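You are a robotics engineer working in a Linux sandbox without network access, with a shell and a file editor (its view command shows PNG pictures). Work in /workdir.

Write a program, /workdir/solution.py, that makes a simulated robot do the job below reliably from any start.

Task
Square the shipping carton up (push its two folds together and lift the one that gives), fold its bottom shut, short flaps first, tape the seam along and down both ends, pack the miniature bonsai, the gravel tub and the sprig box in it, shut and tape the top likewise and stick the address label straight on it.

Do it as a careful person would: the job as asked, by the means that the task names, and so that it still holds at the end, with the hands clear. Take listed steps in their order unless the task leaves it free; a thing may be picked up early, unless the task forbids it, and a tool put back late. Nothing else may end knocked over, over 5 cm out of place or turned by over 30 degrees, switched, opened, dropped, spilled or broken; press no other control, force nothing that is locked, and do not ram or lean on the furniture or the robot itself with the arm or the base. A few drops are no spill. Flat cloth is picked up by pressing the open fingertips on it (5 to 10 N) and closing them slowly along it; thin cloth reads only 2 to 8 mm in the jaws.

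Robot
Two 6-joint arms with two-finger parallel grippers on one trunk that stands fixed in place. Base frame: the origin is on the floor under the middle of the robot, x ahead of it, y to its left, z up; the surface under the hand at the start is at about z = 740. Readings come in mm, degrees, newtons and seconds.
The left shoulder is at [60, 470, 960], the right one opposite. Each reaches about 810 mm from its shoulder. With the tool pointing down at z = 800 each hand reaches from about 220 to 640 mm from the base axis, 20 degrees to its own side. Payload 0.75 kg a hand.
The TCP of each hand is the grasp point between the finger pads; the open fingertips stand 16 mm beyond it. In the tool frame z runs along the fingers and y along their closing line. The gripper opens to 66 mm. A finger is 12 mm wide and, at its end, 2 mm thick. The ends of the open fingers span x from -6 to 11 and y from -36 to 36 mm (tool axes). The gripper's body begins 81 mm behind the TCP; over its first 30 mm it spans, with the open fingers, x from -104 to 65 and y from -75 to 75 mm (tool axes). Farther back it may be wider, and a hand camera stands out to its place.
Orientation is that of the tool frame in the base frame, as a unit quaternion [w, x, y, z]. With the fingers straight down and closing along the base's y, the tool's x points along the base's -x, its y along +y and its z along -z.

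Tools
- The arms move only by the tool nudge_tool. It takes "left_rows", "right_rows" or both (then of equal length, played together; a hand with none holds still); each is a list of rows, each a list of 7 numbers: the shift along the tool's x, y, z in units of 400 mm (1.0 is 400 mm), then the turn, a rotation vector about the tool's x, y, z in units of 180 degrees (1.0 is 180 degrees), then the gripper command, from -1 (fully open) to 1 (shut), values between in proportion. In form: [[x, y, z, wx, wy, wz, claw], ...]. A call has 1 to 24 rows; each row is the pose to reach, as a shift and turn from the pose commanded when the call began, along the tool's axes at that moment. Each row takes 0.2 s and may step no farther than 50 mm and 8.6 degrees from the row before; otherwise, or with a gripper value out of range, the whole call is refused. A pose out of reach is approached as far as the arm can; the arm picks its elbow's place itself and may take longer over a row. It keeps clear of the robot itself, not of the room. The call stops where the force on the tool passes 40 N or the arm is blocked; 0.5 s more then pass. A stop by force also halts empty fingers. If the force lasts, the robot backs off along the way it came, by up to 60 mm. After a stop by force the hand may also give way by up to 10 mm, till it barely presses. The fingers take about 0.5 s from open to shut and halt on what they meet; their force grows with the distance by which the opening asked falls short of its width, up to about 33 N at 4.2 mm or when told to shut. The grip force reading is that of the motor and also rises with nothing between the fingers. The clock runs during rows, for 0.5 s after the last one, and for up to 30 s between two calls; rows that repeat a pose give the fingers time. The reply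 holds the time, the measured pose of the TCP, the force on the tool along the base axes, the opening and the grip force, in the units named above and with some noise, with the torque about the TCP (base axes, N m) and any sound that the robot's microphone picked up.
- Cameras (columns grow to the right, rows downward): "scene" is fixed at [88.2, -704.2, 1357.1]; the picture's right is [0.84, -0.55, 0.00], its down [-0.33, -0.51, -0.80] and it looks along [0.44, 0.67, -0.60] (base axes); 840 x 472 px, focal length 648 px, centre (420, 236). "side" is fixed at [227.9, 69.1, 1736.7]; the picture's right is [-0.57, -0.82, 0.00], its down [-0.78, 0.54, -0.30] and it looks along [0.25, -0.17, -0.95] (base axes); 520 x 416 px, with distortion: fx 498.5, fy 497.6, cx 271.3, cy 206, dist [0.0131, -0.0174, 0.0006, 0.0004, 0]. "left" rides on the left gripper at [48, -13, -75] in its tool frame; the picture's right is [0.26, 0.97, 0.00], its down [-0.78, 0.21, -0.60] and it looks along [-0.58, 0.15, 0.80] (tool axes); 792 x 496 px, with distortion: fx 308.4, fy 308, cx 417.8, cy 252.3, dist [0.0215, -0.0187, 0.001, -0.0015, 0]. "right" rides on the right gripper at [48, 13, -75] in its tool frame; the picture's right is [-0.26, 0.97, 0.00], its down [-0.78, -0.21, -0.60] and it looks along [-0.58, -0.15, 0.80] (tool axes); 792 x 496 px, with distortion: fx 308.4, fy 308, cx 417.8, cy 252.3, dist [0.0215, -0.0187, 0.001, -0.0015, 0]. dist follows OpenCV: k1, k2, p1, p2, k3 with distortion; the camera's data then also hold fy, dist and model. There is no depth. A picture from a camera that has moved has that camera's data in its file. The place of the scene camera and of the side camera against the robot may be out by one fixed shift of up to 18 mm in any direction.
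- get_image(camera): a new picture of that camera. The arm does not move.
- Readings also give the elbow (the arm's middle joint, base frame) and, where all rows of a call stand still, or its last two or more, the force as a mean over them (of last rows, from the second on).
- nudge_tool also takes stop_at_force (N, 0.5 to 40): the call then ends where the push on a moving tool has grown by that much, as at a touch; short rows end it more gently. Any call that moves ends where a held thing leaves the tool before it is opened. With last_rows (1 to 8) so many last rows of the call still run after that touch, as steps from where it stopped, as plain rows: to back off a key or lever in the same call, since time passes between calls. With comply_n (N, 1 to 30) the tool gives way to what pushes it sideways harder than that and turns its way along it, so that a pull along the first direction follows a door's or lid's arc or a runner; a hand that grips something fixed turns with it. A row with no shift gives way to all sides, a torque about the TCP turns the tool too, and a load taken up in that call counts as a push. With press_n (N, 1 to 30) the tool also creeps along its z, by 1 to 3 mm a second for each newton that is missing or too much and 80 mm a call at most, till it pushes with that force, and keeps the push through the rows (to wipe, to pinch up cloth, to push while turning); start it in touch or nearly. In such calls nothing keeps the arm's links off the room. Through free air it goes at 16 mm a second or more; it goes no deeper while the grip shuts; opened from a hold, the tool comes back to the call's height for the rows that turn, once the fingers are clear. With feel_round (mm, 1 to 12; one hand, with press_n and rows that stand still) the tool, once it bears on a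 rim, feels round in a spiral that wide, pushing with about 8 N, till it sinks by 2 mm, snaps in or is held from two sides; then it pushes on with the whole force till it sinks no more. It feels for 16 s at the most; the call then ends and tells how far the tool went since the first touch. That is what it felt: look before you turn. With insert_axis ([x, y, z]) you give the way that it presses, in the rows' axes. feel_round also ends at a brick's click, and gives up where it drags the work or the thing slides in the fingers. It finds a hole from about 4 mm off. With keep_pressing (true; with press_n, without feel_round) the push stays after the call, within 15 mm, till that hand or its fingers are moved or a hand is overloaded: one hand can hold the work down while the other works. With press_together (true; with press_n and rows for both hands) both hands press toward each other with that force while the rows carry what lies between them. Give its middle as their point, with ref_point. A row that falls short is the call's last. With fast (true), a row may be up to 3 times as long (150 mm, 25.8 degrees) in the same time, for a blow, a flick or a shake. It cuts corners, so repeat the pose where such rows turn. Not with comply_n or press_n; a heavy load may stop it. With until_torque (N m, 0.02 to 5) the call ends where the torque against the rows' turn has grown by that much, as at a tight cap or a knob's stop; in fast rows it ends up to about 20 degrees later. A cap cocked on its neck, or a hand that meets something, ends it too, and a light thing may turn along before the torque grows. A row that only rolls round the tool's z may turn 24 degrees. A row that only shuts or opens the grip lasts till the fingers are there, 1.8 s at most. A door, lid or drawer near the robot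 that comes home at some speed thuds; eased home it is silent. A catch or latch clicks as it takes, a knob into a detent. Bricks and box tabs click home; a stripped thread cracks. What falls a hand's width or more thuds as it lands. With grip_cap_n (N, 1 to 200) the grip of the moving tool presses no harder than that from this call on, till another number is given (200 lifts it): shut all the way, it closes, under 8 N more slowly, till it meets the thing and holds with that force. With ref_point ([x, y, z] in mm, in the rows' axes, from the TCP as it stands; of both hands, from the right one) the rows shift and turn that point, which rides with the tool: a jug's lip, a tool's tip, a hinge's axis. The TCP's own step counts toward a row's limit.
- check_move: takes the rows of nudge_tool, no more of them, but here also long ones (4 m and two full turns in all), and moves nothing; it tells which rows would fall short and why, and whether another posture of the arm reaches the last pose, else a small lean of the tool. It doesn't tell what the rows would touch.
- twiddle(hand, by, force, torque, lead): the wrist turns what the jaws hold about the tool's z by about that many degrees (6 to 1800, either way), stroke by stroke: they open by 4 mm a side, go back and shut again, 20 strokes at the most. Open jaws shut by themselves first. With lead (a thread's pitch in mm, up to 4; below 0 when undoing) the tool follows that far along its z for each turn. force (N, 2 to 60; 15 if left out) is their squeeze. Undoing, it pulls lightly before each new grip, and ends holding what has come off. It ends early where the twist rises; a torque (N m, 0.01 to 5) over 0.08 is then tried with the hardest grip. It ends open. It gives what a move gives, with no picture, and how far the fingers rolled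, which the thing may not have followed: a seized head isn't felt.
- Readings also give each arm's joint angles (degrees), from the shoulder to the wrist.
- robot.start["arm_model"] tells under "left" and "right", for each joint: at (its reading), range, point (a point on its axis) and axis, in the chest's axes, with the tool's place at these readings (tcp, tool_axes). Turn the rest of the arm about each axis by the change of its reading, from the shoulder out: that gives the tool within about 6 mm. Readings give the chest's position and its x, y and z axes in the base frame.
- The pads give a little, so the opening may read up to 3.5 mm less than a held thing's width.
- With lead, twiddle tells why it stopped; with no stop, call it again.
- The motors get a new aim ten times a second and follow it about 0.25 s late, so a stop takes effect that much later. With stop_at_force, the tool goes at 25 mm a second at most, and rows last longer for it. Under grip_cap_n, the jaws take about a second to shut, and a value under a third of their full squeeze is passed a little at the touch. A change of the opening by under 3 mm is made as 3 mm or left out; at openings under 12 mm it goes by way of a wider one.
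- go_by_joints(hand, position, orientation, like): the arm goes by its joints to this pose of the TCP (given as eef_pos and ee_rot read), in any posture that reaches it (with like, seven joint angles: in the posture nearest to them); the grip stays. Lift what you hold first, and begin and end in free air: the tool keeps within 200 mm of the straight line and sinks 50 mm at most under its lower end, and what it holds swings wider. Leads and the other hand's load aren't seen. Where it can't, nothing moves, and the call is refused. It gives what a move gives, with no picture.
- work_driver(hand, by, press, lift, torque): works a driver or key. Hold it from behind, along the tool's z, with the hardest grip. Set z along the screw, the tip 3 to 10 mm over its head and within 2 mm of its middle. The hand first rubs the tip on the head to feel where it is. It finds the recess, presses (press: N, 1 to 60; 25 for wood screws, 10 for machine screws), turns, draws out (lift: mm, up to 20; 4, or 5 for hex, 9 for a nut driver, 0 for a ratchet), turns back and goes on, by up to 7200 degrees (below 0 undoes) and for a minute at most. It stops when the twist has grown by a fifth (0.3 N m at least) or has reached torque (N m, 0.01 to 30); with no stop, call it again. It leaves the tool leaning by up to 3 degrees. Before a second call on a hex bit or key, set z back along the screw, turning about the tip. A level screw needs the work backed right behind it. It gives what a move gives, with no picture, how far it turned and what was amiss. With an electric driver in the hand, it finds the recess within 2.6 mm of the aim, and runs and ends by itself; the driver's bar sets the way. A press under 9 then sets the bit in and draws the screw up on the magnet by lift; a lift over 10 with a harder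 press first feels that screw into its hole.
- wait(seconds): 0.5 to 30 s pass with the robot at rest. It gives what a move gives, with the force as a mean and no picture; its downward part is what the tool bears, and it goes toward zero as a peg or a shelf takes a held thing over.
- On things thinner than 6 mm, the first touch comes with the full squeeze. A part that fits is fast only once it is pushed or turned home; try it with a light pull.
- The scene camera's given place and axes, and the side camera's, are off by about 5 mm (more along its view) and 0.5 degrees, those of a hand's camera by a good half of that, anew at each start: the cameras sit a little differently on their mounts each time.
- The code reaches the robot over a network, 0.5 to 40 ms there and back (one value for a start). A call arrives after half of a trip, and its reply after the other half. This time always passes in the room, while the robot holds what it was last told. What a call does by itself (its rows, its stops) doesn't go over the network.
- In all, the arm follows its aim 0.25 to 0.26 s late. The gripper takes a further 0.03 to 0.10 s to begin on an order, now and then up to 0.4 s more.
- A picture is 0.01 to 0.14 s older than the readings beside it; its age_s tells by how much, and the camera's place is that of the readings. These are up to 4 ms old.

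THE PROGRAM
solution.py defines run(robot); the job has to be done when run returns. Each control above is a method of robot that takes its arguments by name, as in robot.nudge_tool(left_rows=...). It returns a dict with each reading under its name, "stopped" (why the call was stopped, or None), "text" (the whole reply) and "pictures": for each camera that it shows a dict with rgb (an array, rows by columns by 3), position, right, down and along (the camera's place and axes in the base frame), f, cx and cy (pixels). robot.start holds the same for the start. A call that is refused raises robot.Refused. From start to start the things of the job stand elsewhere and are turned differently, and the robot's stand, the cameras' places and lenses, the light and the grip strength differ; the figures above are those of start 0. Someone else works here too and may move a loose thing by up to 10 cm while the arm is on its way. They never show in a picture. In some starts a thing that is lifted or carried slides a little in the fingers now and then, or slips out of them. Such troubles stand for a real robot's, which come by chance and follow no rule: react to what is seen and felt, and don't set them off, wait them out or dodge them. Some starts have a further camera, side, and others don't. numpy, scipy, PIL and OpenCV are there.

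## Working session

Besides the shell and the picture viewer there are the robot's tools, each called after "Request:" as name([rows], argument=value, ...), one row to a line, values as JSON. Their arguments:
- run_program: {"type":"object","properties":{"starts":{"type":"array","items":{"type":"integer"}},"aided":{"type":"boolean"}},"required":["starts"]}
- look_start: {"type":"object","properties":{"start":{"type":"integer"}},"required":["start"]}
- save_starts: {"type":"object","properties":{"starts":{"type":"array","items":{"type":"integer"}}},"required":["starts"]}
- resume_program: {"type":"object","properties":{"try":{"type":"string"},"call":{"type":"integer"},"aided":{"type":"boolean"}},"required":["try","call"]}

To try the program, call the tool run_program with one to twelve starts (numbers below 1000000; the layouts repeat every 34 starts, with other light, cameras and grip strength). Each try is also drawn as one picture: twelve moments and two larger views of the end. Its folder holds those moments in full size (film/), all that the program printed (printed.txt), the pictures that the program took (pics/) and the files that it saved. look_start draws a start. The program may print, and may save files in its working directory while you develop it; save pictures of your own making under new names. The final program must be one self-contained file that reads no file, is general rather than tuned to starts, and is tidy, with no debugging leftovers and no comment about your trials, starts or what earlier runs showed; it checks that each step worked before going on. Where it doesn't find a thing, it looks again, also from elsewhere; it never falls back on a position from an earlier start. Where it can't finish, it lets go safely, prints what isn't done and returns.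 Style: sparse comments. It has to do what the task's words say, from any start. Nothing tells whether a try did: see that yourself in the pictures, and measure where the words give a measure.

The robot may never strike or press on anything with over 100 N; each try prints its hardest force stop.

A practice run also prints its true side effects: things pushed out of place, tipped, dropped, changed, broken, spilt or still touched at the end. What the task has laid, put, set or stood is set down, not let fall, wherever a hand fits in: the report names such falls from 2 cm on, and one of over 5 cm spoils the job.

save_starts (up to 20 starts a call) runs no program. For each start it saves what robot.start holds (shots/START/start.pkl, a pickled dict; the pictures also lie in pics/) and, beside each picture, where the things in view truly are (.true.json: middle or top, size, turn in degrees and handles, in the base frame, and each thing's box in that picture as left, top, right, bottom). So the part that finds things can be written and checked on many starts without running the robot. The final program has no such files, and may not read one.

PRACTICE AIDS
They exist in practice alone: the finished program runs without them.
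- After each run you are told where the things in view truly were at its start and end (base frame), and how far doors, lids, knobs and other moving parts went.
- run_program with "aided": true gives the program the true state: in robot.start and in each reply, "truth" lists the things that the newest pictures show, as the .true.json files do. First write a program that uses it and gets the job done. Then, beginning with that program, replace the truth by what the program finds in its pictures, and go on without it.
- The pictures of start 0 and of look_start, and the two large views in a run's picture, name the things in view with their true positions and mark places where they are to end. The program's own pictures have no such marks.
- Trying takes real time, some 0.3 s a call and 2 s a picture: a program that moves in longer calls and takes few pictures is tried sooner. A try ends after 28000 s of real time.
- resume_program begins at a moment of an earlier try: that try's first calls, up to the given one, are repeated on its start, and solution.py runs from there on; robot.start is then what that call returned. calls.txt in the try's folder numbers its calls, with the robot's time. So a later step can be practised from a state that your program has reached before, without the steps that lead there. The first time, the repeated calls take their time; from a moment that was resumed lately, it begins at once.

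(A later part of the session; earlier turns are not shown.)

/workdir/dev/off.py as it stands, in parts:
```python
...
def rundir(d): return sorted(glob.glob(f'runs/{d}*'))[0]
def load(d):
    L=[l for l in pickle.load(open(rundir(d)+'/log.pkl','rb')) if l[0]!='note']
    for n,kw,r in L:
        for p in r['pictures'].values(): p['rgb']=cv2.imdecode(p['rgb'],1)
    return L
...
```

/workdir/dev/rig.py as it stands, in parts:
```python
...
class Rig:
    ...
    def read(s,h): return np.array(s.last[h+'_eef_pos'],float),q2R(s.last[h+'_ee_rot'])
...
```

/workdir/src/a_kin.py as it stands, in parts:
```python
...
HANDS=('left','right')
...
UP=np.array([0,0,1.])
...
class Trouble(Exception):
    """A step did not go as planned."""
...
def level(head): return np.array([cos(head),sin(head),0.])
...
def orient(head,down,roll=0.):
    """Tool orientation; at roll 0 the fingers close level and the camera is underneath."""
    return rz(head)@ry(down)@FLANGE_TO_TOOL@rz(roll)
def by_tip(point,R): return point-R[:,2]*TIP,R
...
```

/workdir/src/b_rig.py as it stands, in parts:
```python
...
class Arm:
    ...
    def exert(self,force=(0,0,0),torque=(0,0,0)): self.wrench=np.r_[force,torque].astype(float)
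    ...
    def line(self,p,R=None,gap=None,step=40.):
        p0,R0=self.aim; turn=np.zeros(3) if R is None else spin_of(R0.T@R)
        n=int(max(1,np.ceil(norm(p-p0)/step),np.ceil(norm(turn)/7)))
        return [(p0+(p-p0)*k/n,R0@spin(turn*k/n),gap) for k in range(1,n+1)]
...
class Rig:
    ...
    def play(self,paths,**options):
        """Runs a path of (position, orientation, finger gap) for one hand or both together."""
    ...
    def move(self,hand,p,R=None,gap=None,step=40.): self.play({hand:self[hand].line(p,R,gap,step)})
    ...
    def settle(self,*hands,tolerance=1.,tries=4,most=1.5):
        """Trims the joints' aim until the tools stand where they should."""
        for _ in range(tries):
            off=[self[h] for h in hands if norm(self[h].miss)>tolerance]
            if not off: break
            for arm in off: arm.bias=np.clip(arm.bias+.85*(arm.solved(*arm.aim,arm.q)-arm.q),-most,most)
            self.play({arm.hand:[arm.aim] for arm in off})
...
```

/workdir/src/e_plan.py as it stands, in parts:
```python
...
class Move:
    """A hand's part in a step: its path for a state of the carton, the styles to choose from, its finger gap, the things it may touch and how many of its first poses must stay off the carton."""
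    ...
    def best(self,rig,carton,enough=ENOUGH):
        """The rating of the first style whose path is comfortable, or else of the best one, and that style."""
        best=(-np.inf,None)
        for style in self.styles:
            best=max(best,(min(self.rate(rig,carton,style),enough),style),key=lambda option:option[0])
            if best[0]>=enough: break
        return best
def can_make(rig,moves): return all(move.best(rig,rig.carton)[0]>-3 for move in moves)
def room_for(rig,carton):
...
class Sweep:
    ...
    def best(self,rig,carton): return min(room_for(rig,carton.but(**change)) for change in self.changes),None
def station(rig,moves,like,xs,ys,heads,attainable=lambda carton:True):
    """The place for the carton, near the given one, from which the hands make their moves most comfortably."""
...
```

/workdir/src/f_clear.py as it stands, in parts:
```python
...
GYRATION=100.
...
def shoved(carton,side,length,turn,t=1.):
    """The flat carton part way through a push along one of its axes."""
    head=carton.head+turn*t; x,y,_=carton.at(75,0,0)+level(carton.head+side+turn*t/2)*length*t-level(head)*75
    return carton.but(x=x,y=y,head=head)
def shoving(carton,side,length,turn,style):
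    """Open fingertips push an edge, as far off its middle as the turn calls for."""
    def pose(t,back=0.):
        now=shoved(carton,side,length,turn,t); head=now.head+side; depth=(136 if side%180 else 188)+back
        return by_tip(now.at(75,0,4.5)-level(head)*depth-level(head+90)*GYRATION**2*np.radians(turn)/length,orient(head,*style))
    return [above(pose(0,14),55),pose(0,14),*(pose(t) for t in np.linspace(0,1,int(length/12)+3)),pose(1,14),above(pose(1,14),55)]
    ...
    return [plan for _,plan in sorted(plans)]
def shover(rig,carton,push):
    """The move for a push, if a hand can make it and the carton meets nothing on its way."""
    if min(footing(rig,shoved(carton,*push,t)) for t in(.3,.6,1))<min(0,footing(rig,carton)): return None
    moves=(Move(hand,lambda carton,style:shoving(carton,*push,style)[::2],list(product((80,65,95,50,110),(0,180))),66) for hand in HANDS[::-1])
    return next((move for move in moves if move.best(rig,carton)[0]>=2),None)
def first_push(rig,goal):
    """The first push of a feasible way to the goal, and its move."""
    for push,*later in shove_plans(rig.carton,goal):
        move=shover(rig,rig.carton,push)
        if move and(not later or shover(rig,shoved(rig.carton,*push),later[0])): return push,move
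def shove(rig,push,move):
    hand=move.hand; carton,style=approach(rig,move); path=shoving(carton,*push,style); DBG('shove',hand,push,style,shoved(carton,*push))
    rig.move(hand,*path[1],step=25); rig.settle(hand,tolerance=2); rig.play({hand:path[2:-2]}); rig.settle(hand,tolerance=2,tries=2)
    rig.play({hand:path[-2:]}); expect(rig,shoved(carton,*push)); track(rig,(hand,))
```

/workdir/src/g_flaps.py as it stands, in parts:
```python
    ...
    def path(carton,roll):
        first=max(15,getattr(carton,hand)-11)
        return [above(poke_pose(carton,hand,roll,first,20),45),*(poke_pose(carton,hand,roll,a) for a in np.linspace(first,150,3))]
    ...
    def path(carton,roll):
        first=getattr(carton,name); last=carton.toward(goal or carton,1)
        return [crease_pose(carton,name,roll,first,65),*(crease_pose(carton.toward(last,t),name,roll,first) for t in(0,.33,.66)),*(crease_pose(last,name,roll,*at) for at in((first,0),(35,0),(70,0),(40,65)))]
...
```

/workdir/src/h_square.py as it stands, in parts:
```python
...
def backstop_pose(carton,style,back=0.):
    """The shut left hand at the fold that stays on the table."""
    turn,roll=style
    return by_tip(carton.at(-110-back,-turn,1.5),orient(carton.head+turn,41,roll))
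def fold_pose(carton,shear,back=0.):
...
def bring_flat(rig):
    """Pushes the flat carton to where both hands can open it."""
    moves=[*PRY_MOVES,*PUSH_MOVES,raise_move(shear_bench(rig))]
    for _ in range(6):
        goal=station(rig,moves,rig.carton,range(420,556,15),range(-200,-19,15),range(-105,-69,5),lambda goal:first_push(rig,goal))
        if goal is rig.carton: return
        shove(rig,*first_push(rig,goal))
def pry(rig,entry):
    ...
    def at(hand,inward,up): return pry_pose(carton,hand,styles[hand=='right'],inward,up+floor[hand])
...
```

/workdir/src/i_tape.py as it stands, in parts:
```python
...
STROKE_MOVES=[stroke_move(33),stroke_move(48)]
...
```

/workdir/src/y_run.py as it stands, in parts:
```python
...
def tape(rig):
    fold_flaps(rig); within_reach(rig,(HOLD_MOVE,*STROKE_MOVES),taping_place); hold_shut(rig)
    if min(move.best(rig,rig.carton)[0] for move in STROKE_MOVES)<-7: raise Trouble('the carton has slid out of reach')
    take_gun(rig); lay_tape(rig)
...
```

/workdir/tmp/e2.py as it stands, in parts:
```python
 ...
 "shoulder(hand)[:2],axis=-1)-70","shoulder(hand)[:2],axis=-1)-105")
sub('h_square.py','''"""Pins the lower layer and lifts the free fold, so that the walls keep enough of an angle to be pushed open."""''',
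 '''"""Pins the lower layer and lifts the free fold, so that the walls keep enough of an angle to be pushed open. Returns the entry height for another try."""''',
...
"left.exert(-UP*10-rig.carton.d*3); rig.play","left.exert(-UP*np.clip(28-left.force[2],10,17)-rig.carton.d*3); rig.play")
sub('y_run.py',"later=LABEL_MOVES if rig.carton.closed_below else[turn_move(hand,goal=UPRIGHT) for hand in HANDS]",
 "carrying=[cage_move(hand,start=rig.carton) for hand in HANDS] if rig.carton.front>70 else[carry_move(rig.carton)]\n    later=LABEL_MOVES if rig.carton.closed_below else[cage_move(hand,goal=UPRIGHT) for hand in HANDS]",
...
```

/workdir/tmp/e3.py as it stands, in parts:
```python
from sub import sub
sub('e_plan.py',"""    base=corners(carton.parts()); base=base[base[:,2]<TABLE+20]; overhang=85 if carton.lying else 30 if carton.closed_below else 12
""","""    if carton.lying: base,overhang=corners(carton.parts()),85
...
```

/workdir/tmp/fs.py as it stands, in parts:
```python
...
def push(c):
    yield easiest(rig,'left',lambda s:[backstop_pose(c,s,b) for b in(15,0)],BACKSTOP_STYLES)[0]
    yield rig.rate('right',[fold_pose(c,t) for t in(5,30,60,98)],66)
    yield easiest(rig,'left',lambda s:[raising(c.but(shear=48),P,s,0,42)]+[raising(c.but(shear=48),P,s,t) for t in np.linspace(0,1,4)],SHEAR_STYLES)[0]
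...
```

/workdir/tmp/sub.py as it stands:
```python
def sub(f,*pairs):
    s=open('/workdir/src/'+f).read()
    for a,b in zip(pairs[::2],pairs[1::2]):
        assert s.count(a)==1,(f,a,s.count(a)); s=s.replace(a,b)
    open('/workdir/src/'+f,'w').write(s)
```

```bash
cd /workdir && cd tmp && cat > e1.py <<'E'
from sub import sub
sub('f_clear.py',
'''    """Open fingertips push an edge, as far off its middle as the turn calls for."""
    def pose(t,back=0.):
        now=shoved(carton,side,length,turn,t); head=now.head+side; depth=(136 if side%180 else 188)+back
        return by_tip(now.at(75,0,4.5)-level(head)*depth-level(head+90)*GYRATION**2*np.radians(turn)/length,orient(head,*style))''',
'''    """Open fingertips push an edge, as far off its middle as the turn calls for, or press on top and drag."""
    on_top,*angles=style
    def pose(t,back=0.):
        now=shoved(carton,side,length,turn,t); head=now.head+side; depth=(136 if side%180 else 188)+back
        if on_top: return by_tip(now.at(75,0,12+back),orient(now.head+105,*angles))
        return by_tip(now.at(75,0,4.5)-level(head)*depth-level(head+90)*GYRATION**2*np.radians(turn)/length,orient(head,*angles))''',
'''def shover(rig,carton,push):''','''def shover(rig,carton,push,may_drag):''',
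'''    moves=(Move(hand,lambda carton,style:shoving(carton,*push,style)[::2],list(product((80,65,95,50,110),(0,180))),66) for hand in HANDS[::-1])''',
'''    ways=product((False,True) if may_drag and abs(push[2])<4 else(False,),HANDS[::-1])
    moves=(Move(hand,lambda carton,style:shoving(carton,*push,style)[::2],list(product((on_top,),(80,65,95,50,110),(0,180))),66) for on_top,hand in ways)''',
'''def first_push(rig,goal):''','''def first_push(rig,may_drag,goal):''',
'''shover(rig,rig.carton,push)''','''shover(rig,rig.carton,push,may_drag)''',
'''later[0]))''','''later[0],may_drag))''',
'''rig.settle(hand,tolerance=2); rig.play({hand:path[2:-2]}); rig.settle(hand,tolerance=2,tries=2)
    rig.play({hand:path[-2:]});''',
'''rig.settle(hand,tolerance=2); rig[hand].exert(-UP*7*style[0])
    rig.play({hand:rig[hand].line(*path[2],step=5)+path[3:-2]}); rig.settle(hand,tolerance=2,tries=2); rig[hand].exert()
    rig.play({hand:path[-2:]});''')
sub('e_plan.py','''def can_make(rig,moves): return all(move.best(rig,rig.carton)[0]>-3 for move in moves)''','''def can_make(rig,moves,carton=None,least=-3): return all(move.best(rig,carton or rig.carton)[0]>least for move in moves)''')
sub('h_square.py',
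'''        goal=station(rig,moves,rig.carton,range(420,556,15),range(-200,-19,15),range(-105,-69,5),lambda goal:first_push(rig,goal))
        if goal is rig.carton: return
        shove(rig,*first_push(rig,goal))''',
'''        for may_drag in(False,True):
            goal=station(rig,moves,rig.carton,range(420,556,15),range(-200,-19,15),range(-105,-69,5),partial(first_push,rig,may_drag))
            if can_make(rig,moves,goal): break
        if goal is rig.carton: break
        shove(rig,*first_push(rig,may_drag,goal))
    if not can_make(rig,moves,least=-12): raise Trouble('there is no room to open the carton')''')
sub('y_run.py','''if min(move.best(rig,rig.carton)[0] for move in STROKE_MOVES)<-7:''','''if not can_make(rig,STROKE_MOVES,least=-7):''')
E
python3 e1.py; cd ..; grep -h " station <[0-9]*,-[0-9]*,.*L " runs/09[79]*/out.txt runs/103*/out.txt | awk '{n=split($NF,a,","); m=99; for(i=1;i<=n;i++) if(a[i]+0<m) m=a[i]+0; print m}' | sort -n | uniq -c | head -30; ./bd 4 103_start32 2
```

```text
      1 -26
      2 -23
      4 -22
      2 -21
      2 -15
      1 -14.7
      1 -6.2
      1 -3.3
      1 -1.6
      1 -1.3
      1 -0.5
      2 -0.4
      1 -0.3
      1 0.5
      2 0.6
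      2 0.8
      2 2
      2 3.4
      1 3.7
      2 4.9
      1 5
      2 5.4
      4 5.9
      1 6
      2 6.1
      2 6.3
      1 6.4
      1 6.7
      1 6.9
      2 7
resume 103_start32 call 101
```

Request:
resume_program(try="103_start32", call=101, aided=true)

```text
start 32: the program ran to its end; ended at 664 s after 383 calls; force stops 0; side effects: none; picture: runs/106_start32/film.png
truly, at the start (base frame, mm): miniature bonsai middle [324.0, -3.0, 783.0], turned -133.0 degrees; shipping carton inside top [494.0, -199.0, 818.0], turned -82.0 degrees; gravel tub middle [474.0, 196.0, 771.0], turned -79.0 degrees; sprig box middle [419.0, 4.0, 757.0], turned 110.0 degrees; address label middle [578.0, 82.0, 815.0], turned -74.0 degrees; shipping carton left bottom flap middle [450.0, -169.0, 748.0], turned to 0.0 degrees (shut 90.0, open 0.0); shipping carton front bottom flap middle [451.0, -205.0, 742.0], turned to 0.0 degrees (shut 90.0, open 0.0); label feeder middle [603.0, 89.0, 777.0], turned -74.0 degrees; shipping carton back bottom flap middle [471.0, -353.0, 751.0], turned to 0.0 degrees (shut 90.0, open 0.0); shipping carton left wall middle [539.0, -157.0, 748.0], turned to 2.0 degrees (shut 90.0, open 0.0)
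truly, at the end (base frame, mm): shipping carton middle [312.0, 1.0, 871.0], turned -85.0 degrees; miniature bonsai middle [324.0, 288.0, 783.0], turned -107.0 degrees; shipping carton inside top [388.0, 7.0, 921.0], turned -85.0 degrees; gravel tub middle [478.0, 289.0, 771.0], turned -69.0 degrees; sprig box middle [560.0, 226.0, 757.0], turned 167.0 degrees; address label middle [578.0, 82.0, 815.0], turned -74.0 degrees; shipping carton left bottom flap middle [379.0, 121.0, 961.0], turned to 0.5 degrees (shut 90.0, open 0.0); shipping carton right bottom flap middle [397.0, -101.0, 961.0], turned to 1.2 degrees (shut 90.0, open 0.0); shipping carton back bottom flap middle [465.0, 18.0, 965.0], turned to 0.3 degrees (shut 90.0, open 0.0); shipping carton front bottom flap middle [312.0, 1.0, 965.0], turned to -0.1 degrees (shut 90.0, open 0.0); shipping carton left wall middle [379.0, 121.0, 871.0], turned to 91.6 degrees (shut 90.0, open 0.0); shipping carton right wall middle [398.0, -102.0, 871.0], turned to 91.6 degrees (shut 90.0, open 0.0); shipping carton back wall middle [465.0, 18.0, 871.0], turned to 88.4 degrees (shut 90.0, open 0.0); shipping carton left top flap middle [379.0, 120.0, 782.0], turned to 1.0 degrees (shut 90.0, open 0.0); shipping carton right top flap middle [398.0, -102.0, 782.0], turned to 0.1 degrees (shut 90.0, open 0.0); shipping carton back top flap middle [464.0, 18.0, 778.0], turned to 0.5 degrees (shut 90.0, open 0.0)
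truly, parts that move: shipping carton left bottom flap turns from 90 (shut) to 0 (open) degrees: 0 at the start, 0 to 0.5 on the way, 0.5 at the end; shipping carton front bottom flap turns from 90 (shut) to 0 (open) degrees: 0 at the start, -1.5 to 1.3 on the way, -0.1 at the end; shipping carton back bottom flap turns from 90 (shut) to 0 (open) degrees: 0 at the start, -5.1 to 0.7 on the way, 0.3 at the end; shipping carton left wall turns from 90 (shut) to 0 (open) degrees: 2 at the start, 2 to 135 on the way, 91.6 at the end; shipping carton right bottom flap turns from 90 (shut) to 0 (open) degrees: -0 at the start, -0 to 3.2 on the way, 1.2 at the end; shipping carton right wall turns from 90 (shut) to 0 (open) degrees: 2 at the start, 2 to 135 on the way, 91.6 at the end; shipping carton back wall turns from 90 (shut) to 0 (open) degrees: 178 at the start, 45 to 178 on the way, 88.4 at the end; shipping carton left top flap turns from 90 (shut) to 0 (open) degrees: 0 at the start, 0 to 3.4 on the way, 1 at the end
```

```bash
cd /workdir && ./out 106 . 200
```

```text
# runs/106_start32
== 2 open the carton #101
101 station <385,15,-85.0 s48.0 0,0,0,0> 62 45,10,10,10,10,10,10,10,10
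101 station <525,-140,-85.0 s2.0L 0,0,0,0> 19.3 1.6,0.5,5,5.4,10
105 track 3 <539,-187,-81.6 s2.0L 0,0,0,0> 97 0.6 |T 544,-192 y-82 t0 
105 shove right 180,49,-3.2 False,80,0 <537,-138,-84.7 s2.0L 0,0,0,0>
113 track 3 <538,-137,-85.1 s2.1L 0,0,0,0> 96 0.7 |T 544,-141 y-86 t0 
113 station <525,-110,-80.0 s2.1L 0,0,0,0> -1.6 2.1,8.7,-2.8,8.7,6.8
118 track 3 <540,-137,-85.0 s2.2L 0,0,0,0> 97 0.7 |T 544,-141 y-86 t0 
118 shove right 180,28,2.6 False,80,0 <533,-109,-82.4 s2.2L 0,0,0,0>
125 track 3 <533,-109,-82.9 s2.3L 0,0,0,0> 98 0.6 |T 538,-113 y-83 t0 
125 station <533,-109,-82.9 s2.3L 0,0,0,0> 2.4 2.4,-6.5,10,8,5.4
125 station <480,-110,-85.0 s2.3L 0,0,0,0> 12.8 8.4,8.1,8,10,10
130 track 3 <533,-111,-83.0 s2.6L 0,0,0,0> 96 0.9 |T 538,-113 y-83 t0 lw2
130 shove right 270,56,-2.1 True,80,0 <480,-116,-85.0 s2.6L 0,0,0,0>
139 track 3 <490,-116,-85.9 s2.5L 0,0,0,0> 98 0.9 |T 496,-118 y-86 t0 lw2
139 station <480,-110,-85.0 s2.5L 0,0,0,0> 12.8 8,8.1,10,10,8.4
143 track 3 <491,-114,-86.1 s2.3L 0,0,0,0> 97 0.8 |T 496,-118 y-86 t0 lw2
143 shove right 270,8.6,0 False,110,0 <482,-115,-86.1 s2.3L 0,0,0,0>
151 track 3 <483,-113,-87.5 s2.4L 0,0,0,0> 96 0.9 |T 488,-117 y-88 t0 lw2
151 station <483,-113,-87.5 s2.4L 0,0,0,0> 22 5.8,3.2,10,10,9.3
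158 track 3 <488,-113,-87.4 s1.3L 0,0,0,0> 95 0.6 |T 488,-117 y-88 t0 lw2
164 floor left=-2 right=-2.1 l:0.4,-0.6,5 r:-1.6,-0.5,4.9
170 in l:-4.1,-0.5,1.2
171 pin 3.8
172 pin 1.4
179 track 3 <495,-113,-89.9 s1.2L 0,0,0,0> 97 0.6 |T 496,-117 y-91 t0 lw2
179 station <385,15,-85.0 s48.0 0,0,0,0> 62 45,10,10,10,10,10,10,10,10
179 station <495,-113,-89.9 s1.2L 0,0,0,0> 13.8 4,9.5,10,10,9.3
185 track 3 <496,-114,-90.1 s1.3L 0,0,0,0> 96 0.6 |T 496,-117 y-91 t0 lw2
191 floor left=-3.7 right=-2.6 l:0.9,-1.4,3.3 r:0.8,-1.1,4.4
197 in l:-0.4,-1,3
198 pin 10.8
205 track 3 <499,-115,-90.4 s1.2L 0,0,0,0> 96 0.5 |T 500,-118 y-91 t0 lw2
205 station <385,15,-85.0 s48.0 0,0,0,0> 62 45,10,10,10,10,10,10,10,10
205 station <480,-110,-85.0 s1.2L 0,0,0,0> 12.8 8,8.1,10,10,8.4
210 track 3 <498,-113,-90.4 s0.7L 0,0,0,0> 96 0.5 |T 500,-118 y-91 t0 lw2
210 shove right 180,11.1,5.4 False,80,0 <491,-102,-85.0 s0.7L 0,0,0,0>
218 track 3 <489,-101,-86.1 s0.7L 0,0,0,0> 95 0.5 |T 492,-107 y-87 t0 lw2
218 station <489,-101,-86.1 s0.7L 0,0,0,0> 10 8.5,2.9,10,10,9.3
223 track 3 <491,-104,-86.3 s1.2L 0,0,0,0> 96 0.5 |T 492,-107 y-87 t0 lw2
229 floor left=-3.8 right=-2.4 l:1,-1.9,3.2 r:0.4,-1.5,4.7
233 in l:-4.6,-2.3,4.3
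234 pin 9.3
241 track 3 <496,-106,-86.7 s1.4L 0,0,0,0> 98 0.5 |T 497,-109 y-87 t0 lw2
241 station <385,15,-85.0 s48.0 0,0,0,0> 62 45,10,10,10,10,10,10,10,10
241 station <496,-106,-86.7 s1.4L 0,0,0,0> 8.2 3.5,10,10,10,9.3
247 track 3 <496,-106,-86.8 s1.4L 0,0,0,0> 96 0.6 |T 497,-109 y-87 t0 lw2
253 floor left=-3.7 right=-2.4 l:-0.1,-1.5,3.4 r:-0.1,-0.7,4.7
257 in l:-2.1,0,2.2
258 pin 5.5
259 pin 3.2
261 under r:4.8,-5.7,2.7
263 lifted l:3.1,-0.9,6.4 r:2.3,-5.7,-4.3 |T 508,-105 y-90 t1 kb-2 lw20 rb3
272 track 3 <507,-97,-89.8 s5.8L 0,0,0,0> 98 0.6 |T 508,-101 y-90 t0 kb-1 lw6 rb1
272 station <385,15,-85.0 s48.0 0,0,0,0> 62 45,10,10,10,10,10,10,10,10
272 station <495,-125,-80.0 s5.8L 0,0,0,0> 18.6 3.7,4.9,8.2,10,10
278 track 3 <505,-101,-90.2 s6.1L 0,0,0,0> 96 0.6 |T 508,-101 y-90 t0 kb-1 lw6 rb1
278 shove right 0,27,9.8 False,110,0 <495,-129,-80.4 s6.1L 0,0,0,0>
290 track 3 <498,-108,-84.6 s2.5L 0,0,0,0> 93 0.5 |T 501,-112 y-85 t0 kb-1 lw2 rb1
290 station <498,-108,-84.6 s2.5L 0,0,0,0> 10.4 7.3,1,10,10,10
290 station <385,15,-85.0 s48.0 0,0,0,0> 62 45,10,10,10,10,10,10,10,10
290 station <498,-108,-84.6 s2.5L 0,0,0,0> 10.4 7.3,1,10,10,10
297 track 3 <500,-109,-84.4 s1.5L 0,0,0,0> 97 0.5 |T 501,-112 y-85 t0 kb-1 lw2 rb1
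303 floor left=-3.7 right=-2.3 l:-0.3,-2.4,3.3 r:0.3,-0.4,4.7
308 in l:-3.7,-0.5,-0.5
309 pin 3.4
310 pin 3
312 under r:3,-6.1,2.8
314 lifted l:-1.4,-3.8,7.9 r:1.2,-5.4,-2.2 |T 504,-112 y-85 t2 kb-2 fb-1 lw19 rb3
323 track 3 <502,-104,-84.9 s5.8L 0,0,0,0> 97 0.5 |T 503,-108 y-85 t0 kb-1 lw7 rb1
330 track 3 <499,-106,-85.1 s7.0L 0,0,0,0> 93 0.6 |T 503,-108 y-85 t0 lw7 rb1
337 7 l:-6,-9.5,7.9 r:-2.4,9.5,0.7 |T 502,-99 y-86 t0 kb-1 lw6 rb1
339 10 l:-10.1,-13.9,8.7 r:-1.5,12.2,0.6 |T 502,-96 y-86 t0 kb-1 lw8 rb1
341 15 l:-10.9,-13.9,8.4 r:-3.8,10.3,-3.6 |T 501,-95 y-86 t1 kb-1 lw9 rb1
343 25 l:-10.3,-15.7,10.4 r:-2,4.6,-0.9 |T 501,-96 y-86 t6 kb-1 lw9 rb1
345 45 l:-9.8,-15.1,13.1 r:1.6,-16.9,-1.6 |T 507,-164 y-86 t12 kb-1 lw8 rb1
347 70 l:-7.5,-16.1,16.1 r:18.4,-57,6.3 |T 510,-158 y-85 t18 kb-1 lt1 lw9 rb1
352 track 3 <496,-110,-88.3 s28.3L 0,0,0,0> 27 1.3 |T 502,-93 y-89 t0 lw3
354 track 4 <504,-86,-86.6 s29.6L 0,0,0,0> 26 0.8 |T lw3
356 track 5 <504,-86,-86.6 s29.7L 0,0,0,0> 21 0.8 |T lw3
358 track 6 <498,-91,-88.6 s28.8L 0,0,0,0> 24 0.6 |T 502,-93 y-89 t0 lw3
360 track 7 <498,-90,-88.5 s3.1L 0,0,0,0> 83 0.3 |T 502,-93 y-89 t0 lw3
360 station <385,15,-85.0 s48.0 0,0,0,0> 62 45,10,10,10,10,10,10,10,10
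360 station <495,-95,-85.0 s3.1L 0,0,0,0> 2.7 9.3,2.5,10,10,10
366 track 3 <500,-93,-88.3 s2.6L 0,0,0,0> 95 0.6 |T 502,-93 y-89 t0 lw3
366 shove right 0,8,3.5 False,110,0 <495,-101,-84.9 s2.6L 0,0,0,0>
376 track 3 <495,-104,-85.1 s2.7L 0,0,0,0> 97 0.5 |T 498,-105 y-85 t0 lw3
376 station <495,-104,-85.1 s2.7L 0,0,0,0> 9.9 8.8,1.8,10,10,10
383 track 3 <497,-101,-84.8 s2.1L 0,0,0,0> 96 0.6 |T 498,-105 y-85 t0 lw3
388 floor left=-3.6 right=-2.3 l:-1,0.6,3.4 r:0.4,0.1,4.7
394 in l:-3.2,-2.1,-0.5
395 pin 3.3
396 pin 3
398 under r:1.1,-2.4,2.7
400 lifted l:-0.7,-5.1,7.6 r:0.9,-5.4,-2.7 |T 502,-105 y-85 t2 kb-2 fb-2 lw19 rb3
409 track 3 <499,-100,-84.5 s6.2L 0,0,0,0> 95 0.5 |T 500,-103 y-85 t0 kb-1 lw7 rb1
416 track 3 <495,-101,-84.6 s7.2L 0,0,0,0> 96 0.6 |T 500,-103 y-85 t0 lw7 rb1
422 7 l:2.1,0,0.8 r:-0.1,0,0.7 |T 501,-105 y-85 t1 kb-1 lw7 rb1
424 10 l:2.5,-0.9,1.8 r:1.3,-1.5,-0.4 |T 501,-106 y-85 t1 kb-1 lw10 rb1
426 15 l:3.1,-1,2.2 r:1.1,-2.3,-0.9 |T 501,-106 y-85 t1 kb-1 lw15 rb1
428 25 l:2.5,-1,1.9 r:1.3,-2.9,-0.2 |T 501,-106 y-85 t1 kb-1 lw25 rb1
430 45 l:1.7,0.4,0.6 r:2.8,-3.6,1.3 |T 501,-105 y-85 t1 kb-1 lw44 rb1
432 70 l:1.9,0.5,0.4 r:4.7,-2.8,6.7 |T 502,-105 y-84 t1 kb-1 lw70 rb1
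434 98 l:0.2,-1.3,0.9 r:4.8,-6.9,5.7 |T 504,-114 y-83 t2 kb-1 lt3 lw101 rb1
440 track 3 <502,-102,-85.0 s49.7L 0,0,0,0> 91 1.2 |T 504,-108 y-85 t0 fb1 lt1 lw51 rb1
== 3 stand it up #440
440 station <385,15,-85.0 s48.0 0,0,0,0> 62 45,10,10,10,10,10,10,10,10
448 track 3 <502,-102,-85.1 s50.2L 0,0,0,0> 94 0.9 |T 504,-108 y-85 t0 kb-1 fb1 lt1 lw51 rb1
454 pinch 3.1
461 track 3 <378,8,-86.6 s57.7 0,0,0,0> 89 1.3 |T 382,4.5 y-86 t90 fb1 ft1 lt1 lw56 rb1
463 track 4 <375,8,-85.8 s55.6 0,0,0,0> 90 0.7 |T 382,4.5 y-86 t90 fb1 ft1 lt1 lw56 rb1
== 4 square it #463
463 station <385,15,-85.0 s48.0 0,0,0,0> 62 45,10,10,10,10,10,10,10,10
468 track 3 <379,9,-86.1 s55.7 0,0,0,0> 92 1 |T 382,4.5 y-86 t90 fb1 lt1 lw56 rb1
475 pinch 2.5,2.5
477 sheared l:-1.2,-4,0.1 r:-6.7,4.8,1.5 |T 384,10.5 y-84 t90 lt1 lw135 rb1
484 track 3 <384,11,-84.8 s93.0 0,0,0,0> 90 0.9 |T 388,9.5 y-85 t90 lt1 lw92 rb1
end 484 None
```

```bash
cd /workdir && cat > tmp/q1.py <<'E'
exec(open('/workdir/dev/off.py').read())
L=pickle.load(open(rundir('106_start32')+'/log.pkl','rb'))
for k in [*range(324,340),*range(410,423)]:
    n,kw,r=L[k-101]
    if 'left_eef_pos' in r: print(k,n[:5],len(kw.get('left_rows',[])),len(kw.get('right_rows',[])),r['left_eef_pos'],r['left_joint angles'],np.round(r['left_force']))
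E
python3 tmp/q1.py; grep -h -A3 " floor left" runs/09[1-9]*/out.txt runs/10[0-3]*/out.txt | grep -E " pin | floor" | awk '/floor/{printf "\n"} /pin/{printf "%s ", $3}' | sort | tr '\n' ';'
```

```text
324 nudge 17 0 [390.9, -76.3, 837.4] [61.1, 43.2, 0.0, 77.0, -21.8, 20.0, 64.1] [ 3. -6. -3.]
325 nudge 16 0 [408.9, -35.8, 826.5] [52.3, 40.5, 0.0, 85.3, 37.2, 15.8, 113.4] [ 4. -5. -2.]
326 nudge 16 0 [466.0, 25.9, 826.3] [43.7, 38.3, 0.0, 94.4, 97.7, 11.7, 160.5] [ 4. -4. -3.]
327 nudge 0 14 [466.0, 26.3, 826.4] [43.7, 38.2, 0.0, 94.6, 98.1, 11.6, 160.5] [ 4. -3. -3.]
331 nudge 3 3 [466.2, 26.1, 755.8] [43.8, 48.0, 0.0, 92.7, 128.8, 14.7, 128.3] [-2.  2.  3.]
332 nudge 1 1 [464.5, 25.3, 754.0] [44.0, 48.1, 0.0, 92.5, 127.9, 14.4, 129.5] [ 3. -3. -5.]
333 nudge 1 1 [464.9, 24.8, 757.6] [44.0, 47.7, 0.0, 92.6, 128.5, 14.3, 128.9] [ 4. -3. -5.]
334 nudge 0 1 [464.7, 24.7, 757.7] [44.0, 47.7, 0.0, 92.7, 128.8, 14.3, 128.6] [ 4. -3. -3.]
335 nudge 3 3 [464.9, 13.5, 760.9] [44.9, 48.2, 0.0, 90.6, 126.2, 13.4, 131.9] [-3.  4.  2.]
336 nudge 2 2 [459.2, 3.3, 764.8] [45.8, 48.2, 0.0, 90.0, 125.5, 13.7, 132.7] [-2.  2.  2.]
338 nudge 3 3 [455.1, -1.1, 765.6] [46.4, 48.3, 0.0, 90.0, 126.2, 13.9, 132.3] [-0.  1. -0.]
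410 nudge 17 0 [385.1, -69.0, 836.6] [61.2, 41.8, 0.0, 79.7, -22.5, 19.3, 64.8] [ 3. -5. -2.]
411 nudge 16 0 [402.2, -29.9, 826.8] [52.4, 39.1, 0.0, 87.9, 39.8, 15.2, 111.2] [ 3. -4. -4.]
412 nudge 16 0 [462.2, 29.1, 825.1] [43.9, 37.7, 0.0, 95.9, 102.0, 11.3, 156.3] [ 3. -3. -3.]
413 nudge 0 14 [462.3, 29.6, 825.4] [43.9, 37.6, 0.0, 96.0, 102.1, 11.3, 156.4] [ 2. -3. -3.]
417 nudge 3 3 [458.4, 28.8, 758.5] [44.3, 46.6, 0.0, 94.9, 133.1, 14.6, 124.6] [-2.  3.  3.]
418 nudge 1 1 [458.1, 27.8, 756.8] [44.3, 47.0, 0.0, 94.6, 132.8, 15.0, 125.4] [-3.  3.  3.]
419 nudge 1 1 [460.2, 28.5, 757.5] [44.2, 47.0, 0.0, 94.6, 134.3, 15.0, 123.3] [-1.  1.  2.]
420 nudge 3 3 [462.6, 19.6, 755.6] [44.9, 48.1, 0.0, 92.1, 131.3, 13.3, 126.9] [-3.  3.  2.]
421 nudge 2 2 [462.6, 17.1, 757.5] [44.9, 48.1, 0.0, 91.8, 130.1, 13.6, 128.2] [ 0.  5. -0.]
;10.5 ;10.8 ;10.9 ;3.5 3.1 ;3.6 3.1 ;3.6 3.4 ;3.6 3.4 ;3.6 3.4 ;3.7 3.3 ;3.8 3.2 ;4 3.5 ;4.2 3.4 ;4.7 3.6 ;4.8 3.4 ;4.8 3.5 ;4.8 3.5 ;4.8 3.7 ;5.1 3.2 ;5.3 3.8 ;5.4 3.4 ;5.4 3.5 ;5.5 -0.2 ;5.7 3.5 ;5.9 2.6 ;6 3.5 ;6.1 3.2 ;6.2 3.3 ;6.2 3.7 ;6.3 3.3 ;6.3 3.9 ;6.4 3.5 ;6.4 3.5 ;6.5 3.5 ;6.6 3.7 ;6.7 3.6 ;6.8 0 ;6.8 3.6 ;7.3 1.1 ;9.5 ;9.5 ;l:-0.1,-2.6,5.7 ;l:-0.2,-2.5,5.5 ;l:-0.4,-0.3,5.7 ;l:-1,-3.2,5.5 ;l:-1.5,-1.5,5.6 ;l:-1.8,-2.4,5.2 ;l:-2,-3.8,5.2 ;l:-2.3,-1.4,5.3 ;l:0.1,-1.5,5.8 ;l:0.1,-2.6,5.7 ;l:0.5,-1.8,5.5 ;l:1.3,-2.3,5.4 ;l:1.3,-3.8,5.5 ;l:1.4,-3.2,12.6 ;
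```

```bash
cd /workdir; for f in runs/09[3-9]*/out.txt runs/10[0-3]*/out.txt; do grep -E "^[0-9]+ (floor|7 l:|15 l:|98 l:)" $f | awk -v f=$f '/floor/{fl=$3" "$4} / 7 l:/{s=$3} / 15 l:/{t=$3} / 98 l:/{print substr(f,6,11),fl,s,t,$3,$4}'; done | head -50
```

```text
093_start10 left=0.1 right=-3.2 l:2.2,0.2,0.9 l:1.8,0,0.9 l:2,0.4,0.4 r:3.7,-1.2,5.5
093_start11 left=0.3 right=-2.6 l:0.6,0.5,-0.1 l:1.1,1.3,-0.2 l:4.7,7.8,-0.3 r:1.6,-0.2,6
093_start12 left=0.8 right=-3.1 l:3.2,2.8,1.4 l:2.7,2.1,1.5 l:1.4,1.2,1.4 r:4.6,-6.1,6.4
093_start13 left=-0.5 right=-2.5 l:3.3,3.5,-0.3 l:2.3,3.3,-0.8 l:4.3,5,-0.2 r:1.3,1.4,6.1
093_start2/ left=0.1 right=-2.2 l:1.1,-0.2,0.1 l:1.1,-0.9,1.6 l:3.2,2.5,0 r:3.3,-3,7.5
093_start31 left=-1 right=-1.1 l:1.2,1.8,-0.5 l:1.3,1.6,-0.9 l:1.7,1.8,-0.5 r:3.2,1.3,9.2
093_start7/ left=-0.7 right=-2 l:2,-0.3,0.7 l:1.8,-0.8,1.5 l:2.7,0.2,1.4 r:6,-7.6,7.2
093_start8/ left=-1.1 right=-2.6 l:0.7,-1.2,1.9 l:0.7,-1.1,1.5 l:4,1.3,1.8 r:3.1,-2.4,5.6
097_start14 left=-1.7 right=-1 l:2.7,-0.9,1.3 l:1.2,-1.2,1 l:2.5,-0.8,2.1 r:4.8,-9.6,8.8
097_start15 left=-2.4 right=-0.7 l:-0.5,-0.5,-0.1 l:-0.5,-0.2,0 l:0.2,0.2,0 r:1.6,-1.4,4.6
097_start16 left=0.5 right=-1.5 l:2.7,1.4,-1.1 l:1.9,0.6,0.3 l:5.9,3.1,0.8 r:4.8,-7,7.8
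097_start17 left=-0.9 right=-2.1 l:0.5,-0.4,0.4 l:0.8,-0.6,1.1 l:0.2,-0.1,0.8 r:-0.4,0.1,6
097_start18 left=0.3 right=-3 l:3.4,2,0.8 l:2.3,1.2,0.8 l:4.9,4.3,0.9 r:3.4,-3.5,6.7
097_start19 left=0.5 right=-1.5 l:1.1,-0.9,1.3 l:0,-1.5,0.9 l:1,1.2,-0.1 r:2.7,-2.4,8
097_start20 left=-1 right=-1.4 l:0.4,-0.8,1.4 l:0.1,-0.6,1.2 l:0.9,-0.2,0.3 r:2.8,-1,7.7
097_start21 left=-0.1 right=-2.2 l:0.1,-0.2,0 l:-0.1,-0.6,0.7 l:0.4,-0.6,0.8 r:5.2,-5,2.3
099_start14 left=-2 right=-1.3 l:-0.8,0.1,-1.2 l:0.3,-1,0.6 l:0.9,0.3,0.4 r:6.2,-7.8,8.3
099_start22 left=-0.1 right=-1.4 l:-0.4,0.4,1.1 l:-0.5,-0.5,2 l:4.4,3.7,0.7 r:4.1,-5.2,8.5
099_start23 left=0.3 right=-1.6 l:1.2,-0.8,2.2 l:-0.3,-1,1.4 l:1.7,3.3,-0.4 r:2.8,-3,8
099_start24 left=-2.8 right=-2.1 l:1.3,-0.3,-1.3 l:1,-0.5,-1 l:3.3,2.2,-0.8 r:5.1,-7.1,7.5
099_start25 left=-0.4 right=-2.1 l:-0.1,0.8,-0.2 l:-0.2,1.2,-0.5 l:1,0.7,0.3 r:3.5,-4,7.7
099_start26 left=-4 right=-3 l:-0.1,-2.1,2.4 l:-0.6,-2.3,2.7 l:2.1,-0.3,3.5 r:0.7,-1.6,6.4
099_start27 left=0 right=-1.8 l:3.1,0.9,0.8 l:3.2,0.3,1.9 l:8.1,3.8,1 r:4.5,-6.3,7.9
099_start28 left=-0.8 right=-1.5 l:1.6,0.6,-0.8 l:1.5,0.3,-0.5 l:4.7,2.8,0.2 r:4.7,-3.6,8.2
103_start29 left=-0.4 right=-1.9 l:0.9,0.1,0 l:1.7,-0.2,0.6 l:4.6,2.7,0.9 r:4.6,-5.5,6.5
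103_start30 left=-0.2 right=-3.4 l:0.4,0.3,-0.9 l:2.1,-0.6,0.8 l:0.8,-0.7,1.1 r:3.5,-2.6,7.2
103_start33 left=-1.5 right=-2.9 l:1.5,-0.2,-0.1 l:1,-0.3,-0.3 l:2.6,0.8,0.3 r:6.4,-7.9,6.7
103_start44 left=0.4 right=-2.6 l:0.8,1.3,-0.1 l:1.5,0.1,1.5 l:1.8,2,0.3 r:4.7,-5.7,6.1
103_start46 left=0.9 right=-1 l:3.7,4.3,1.3 l:2.9,2.9,1.3 l:3,2.3,1.3 r:6.6,-11.3,9.5
103_start47 left=-0.3 right=-1.2 l:1.8,1.2,-0.3 l:1.9,1.5,-0.3 l:4.8,4,0.6 r:0.8,-1.3,9.4
103_start62 left=0.7 right=-2.3 l:2.8,2.9,0.5 l:2.7,1.8,1.2 l:4.8,4.2,0.2 r:4,-6.3,6.7
```

```bash
cd /workdir/tmp && cat > e1.py <<'E'
from sub import sub
sub('h_square.py','carton.at(-110-back,-turn,1.5)','carton.at(-110-back,-turn,-1)')
E
python3 e1.py; cd ..; python3 --version; for m in black yapf autopep8 pyflakes pycodestyle ruff; do python3 -c "import $m" 2>/dev/null && echo have $m; done; grep -n "DBG" src/*.py | grep -E "(if|for|else|:) *DBG|DBG_SKIP" | cut -c1-220; grep -n "#" src/*.py | cut -c1-120; ./bd
```

```text
Python 3.13.15
src/d_find.py:56:    if not found and name!='overturned gun': DBG('not found',name,guess,votes*100,place,share*100,doubt,TRUE(name.replace('overturned ','')))
src/d_find.py:94:        DBG('track',len(views),state,share*100,doubt,TRUE())
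src/e_plan.py:44:    DBG('station',best[1],footing(rig,best[1]),[move.best(rig,best[1])[0] for move in moves])
src/f_clear.py:27:    DBG('take',name,place,TRUE(name),style); rig.move(hand,*grasp_pose(place,style,60)); rig.move(hand,*grasp_pose(place,style),step=15); rig.settle(hand,tolerance=1.5)
src/g_flaps.py:42:        DBG_LOOK('edge'); rig.play({hand:[at(*step)[hand] for step in((50,4),(40,4),(30,4),(20,4),(10,40))] for hand in HANDS})
src/g_flaps.py:55:        DBG_LOOK('over'); rig.wait(15+7*attempt); rig['left'].exert(); rig['right'].exert(-UP*2); rig['right'].held='carton'
src/g_flaps.py:85:        DBG_LOOK('creased'); rig.wait(15); left.exert(); rig.play(arc(end,40))
src/l_label.py:24:    DBG_LOOK('peeled',of='label',cam='left')
src/y_run.py:53:        if DBG_SKIP(rig,number): continue
src/a_kin.py:28:#: Geometry and kinematics
src/b_rig.py:2:#: Moving the soft arms
src/c_see.py:2:#: Seeing
src/d_find.py:2:#: Finding things
src/e_plan.py:2:#: Choosing where and how to work
src/f_clear.py:2:#: Making room
src/g_flaps.py:2:#: Folding the flaps
src/h_square.py:2:#: Squaring the carton up
src/i_tape.py:2:#: Taping
src/j_turn.py:2:#: Turning the carton over
src/k_pack.py:2:#: Packing
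src/l_label.py:2:#: Labelling
src/y_run.py:2:#: The job
```

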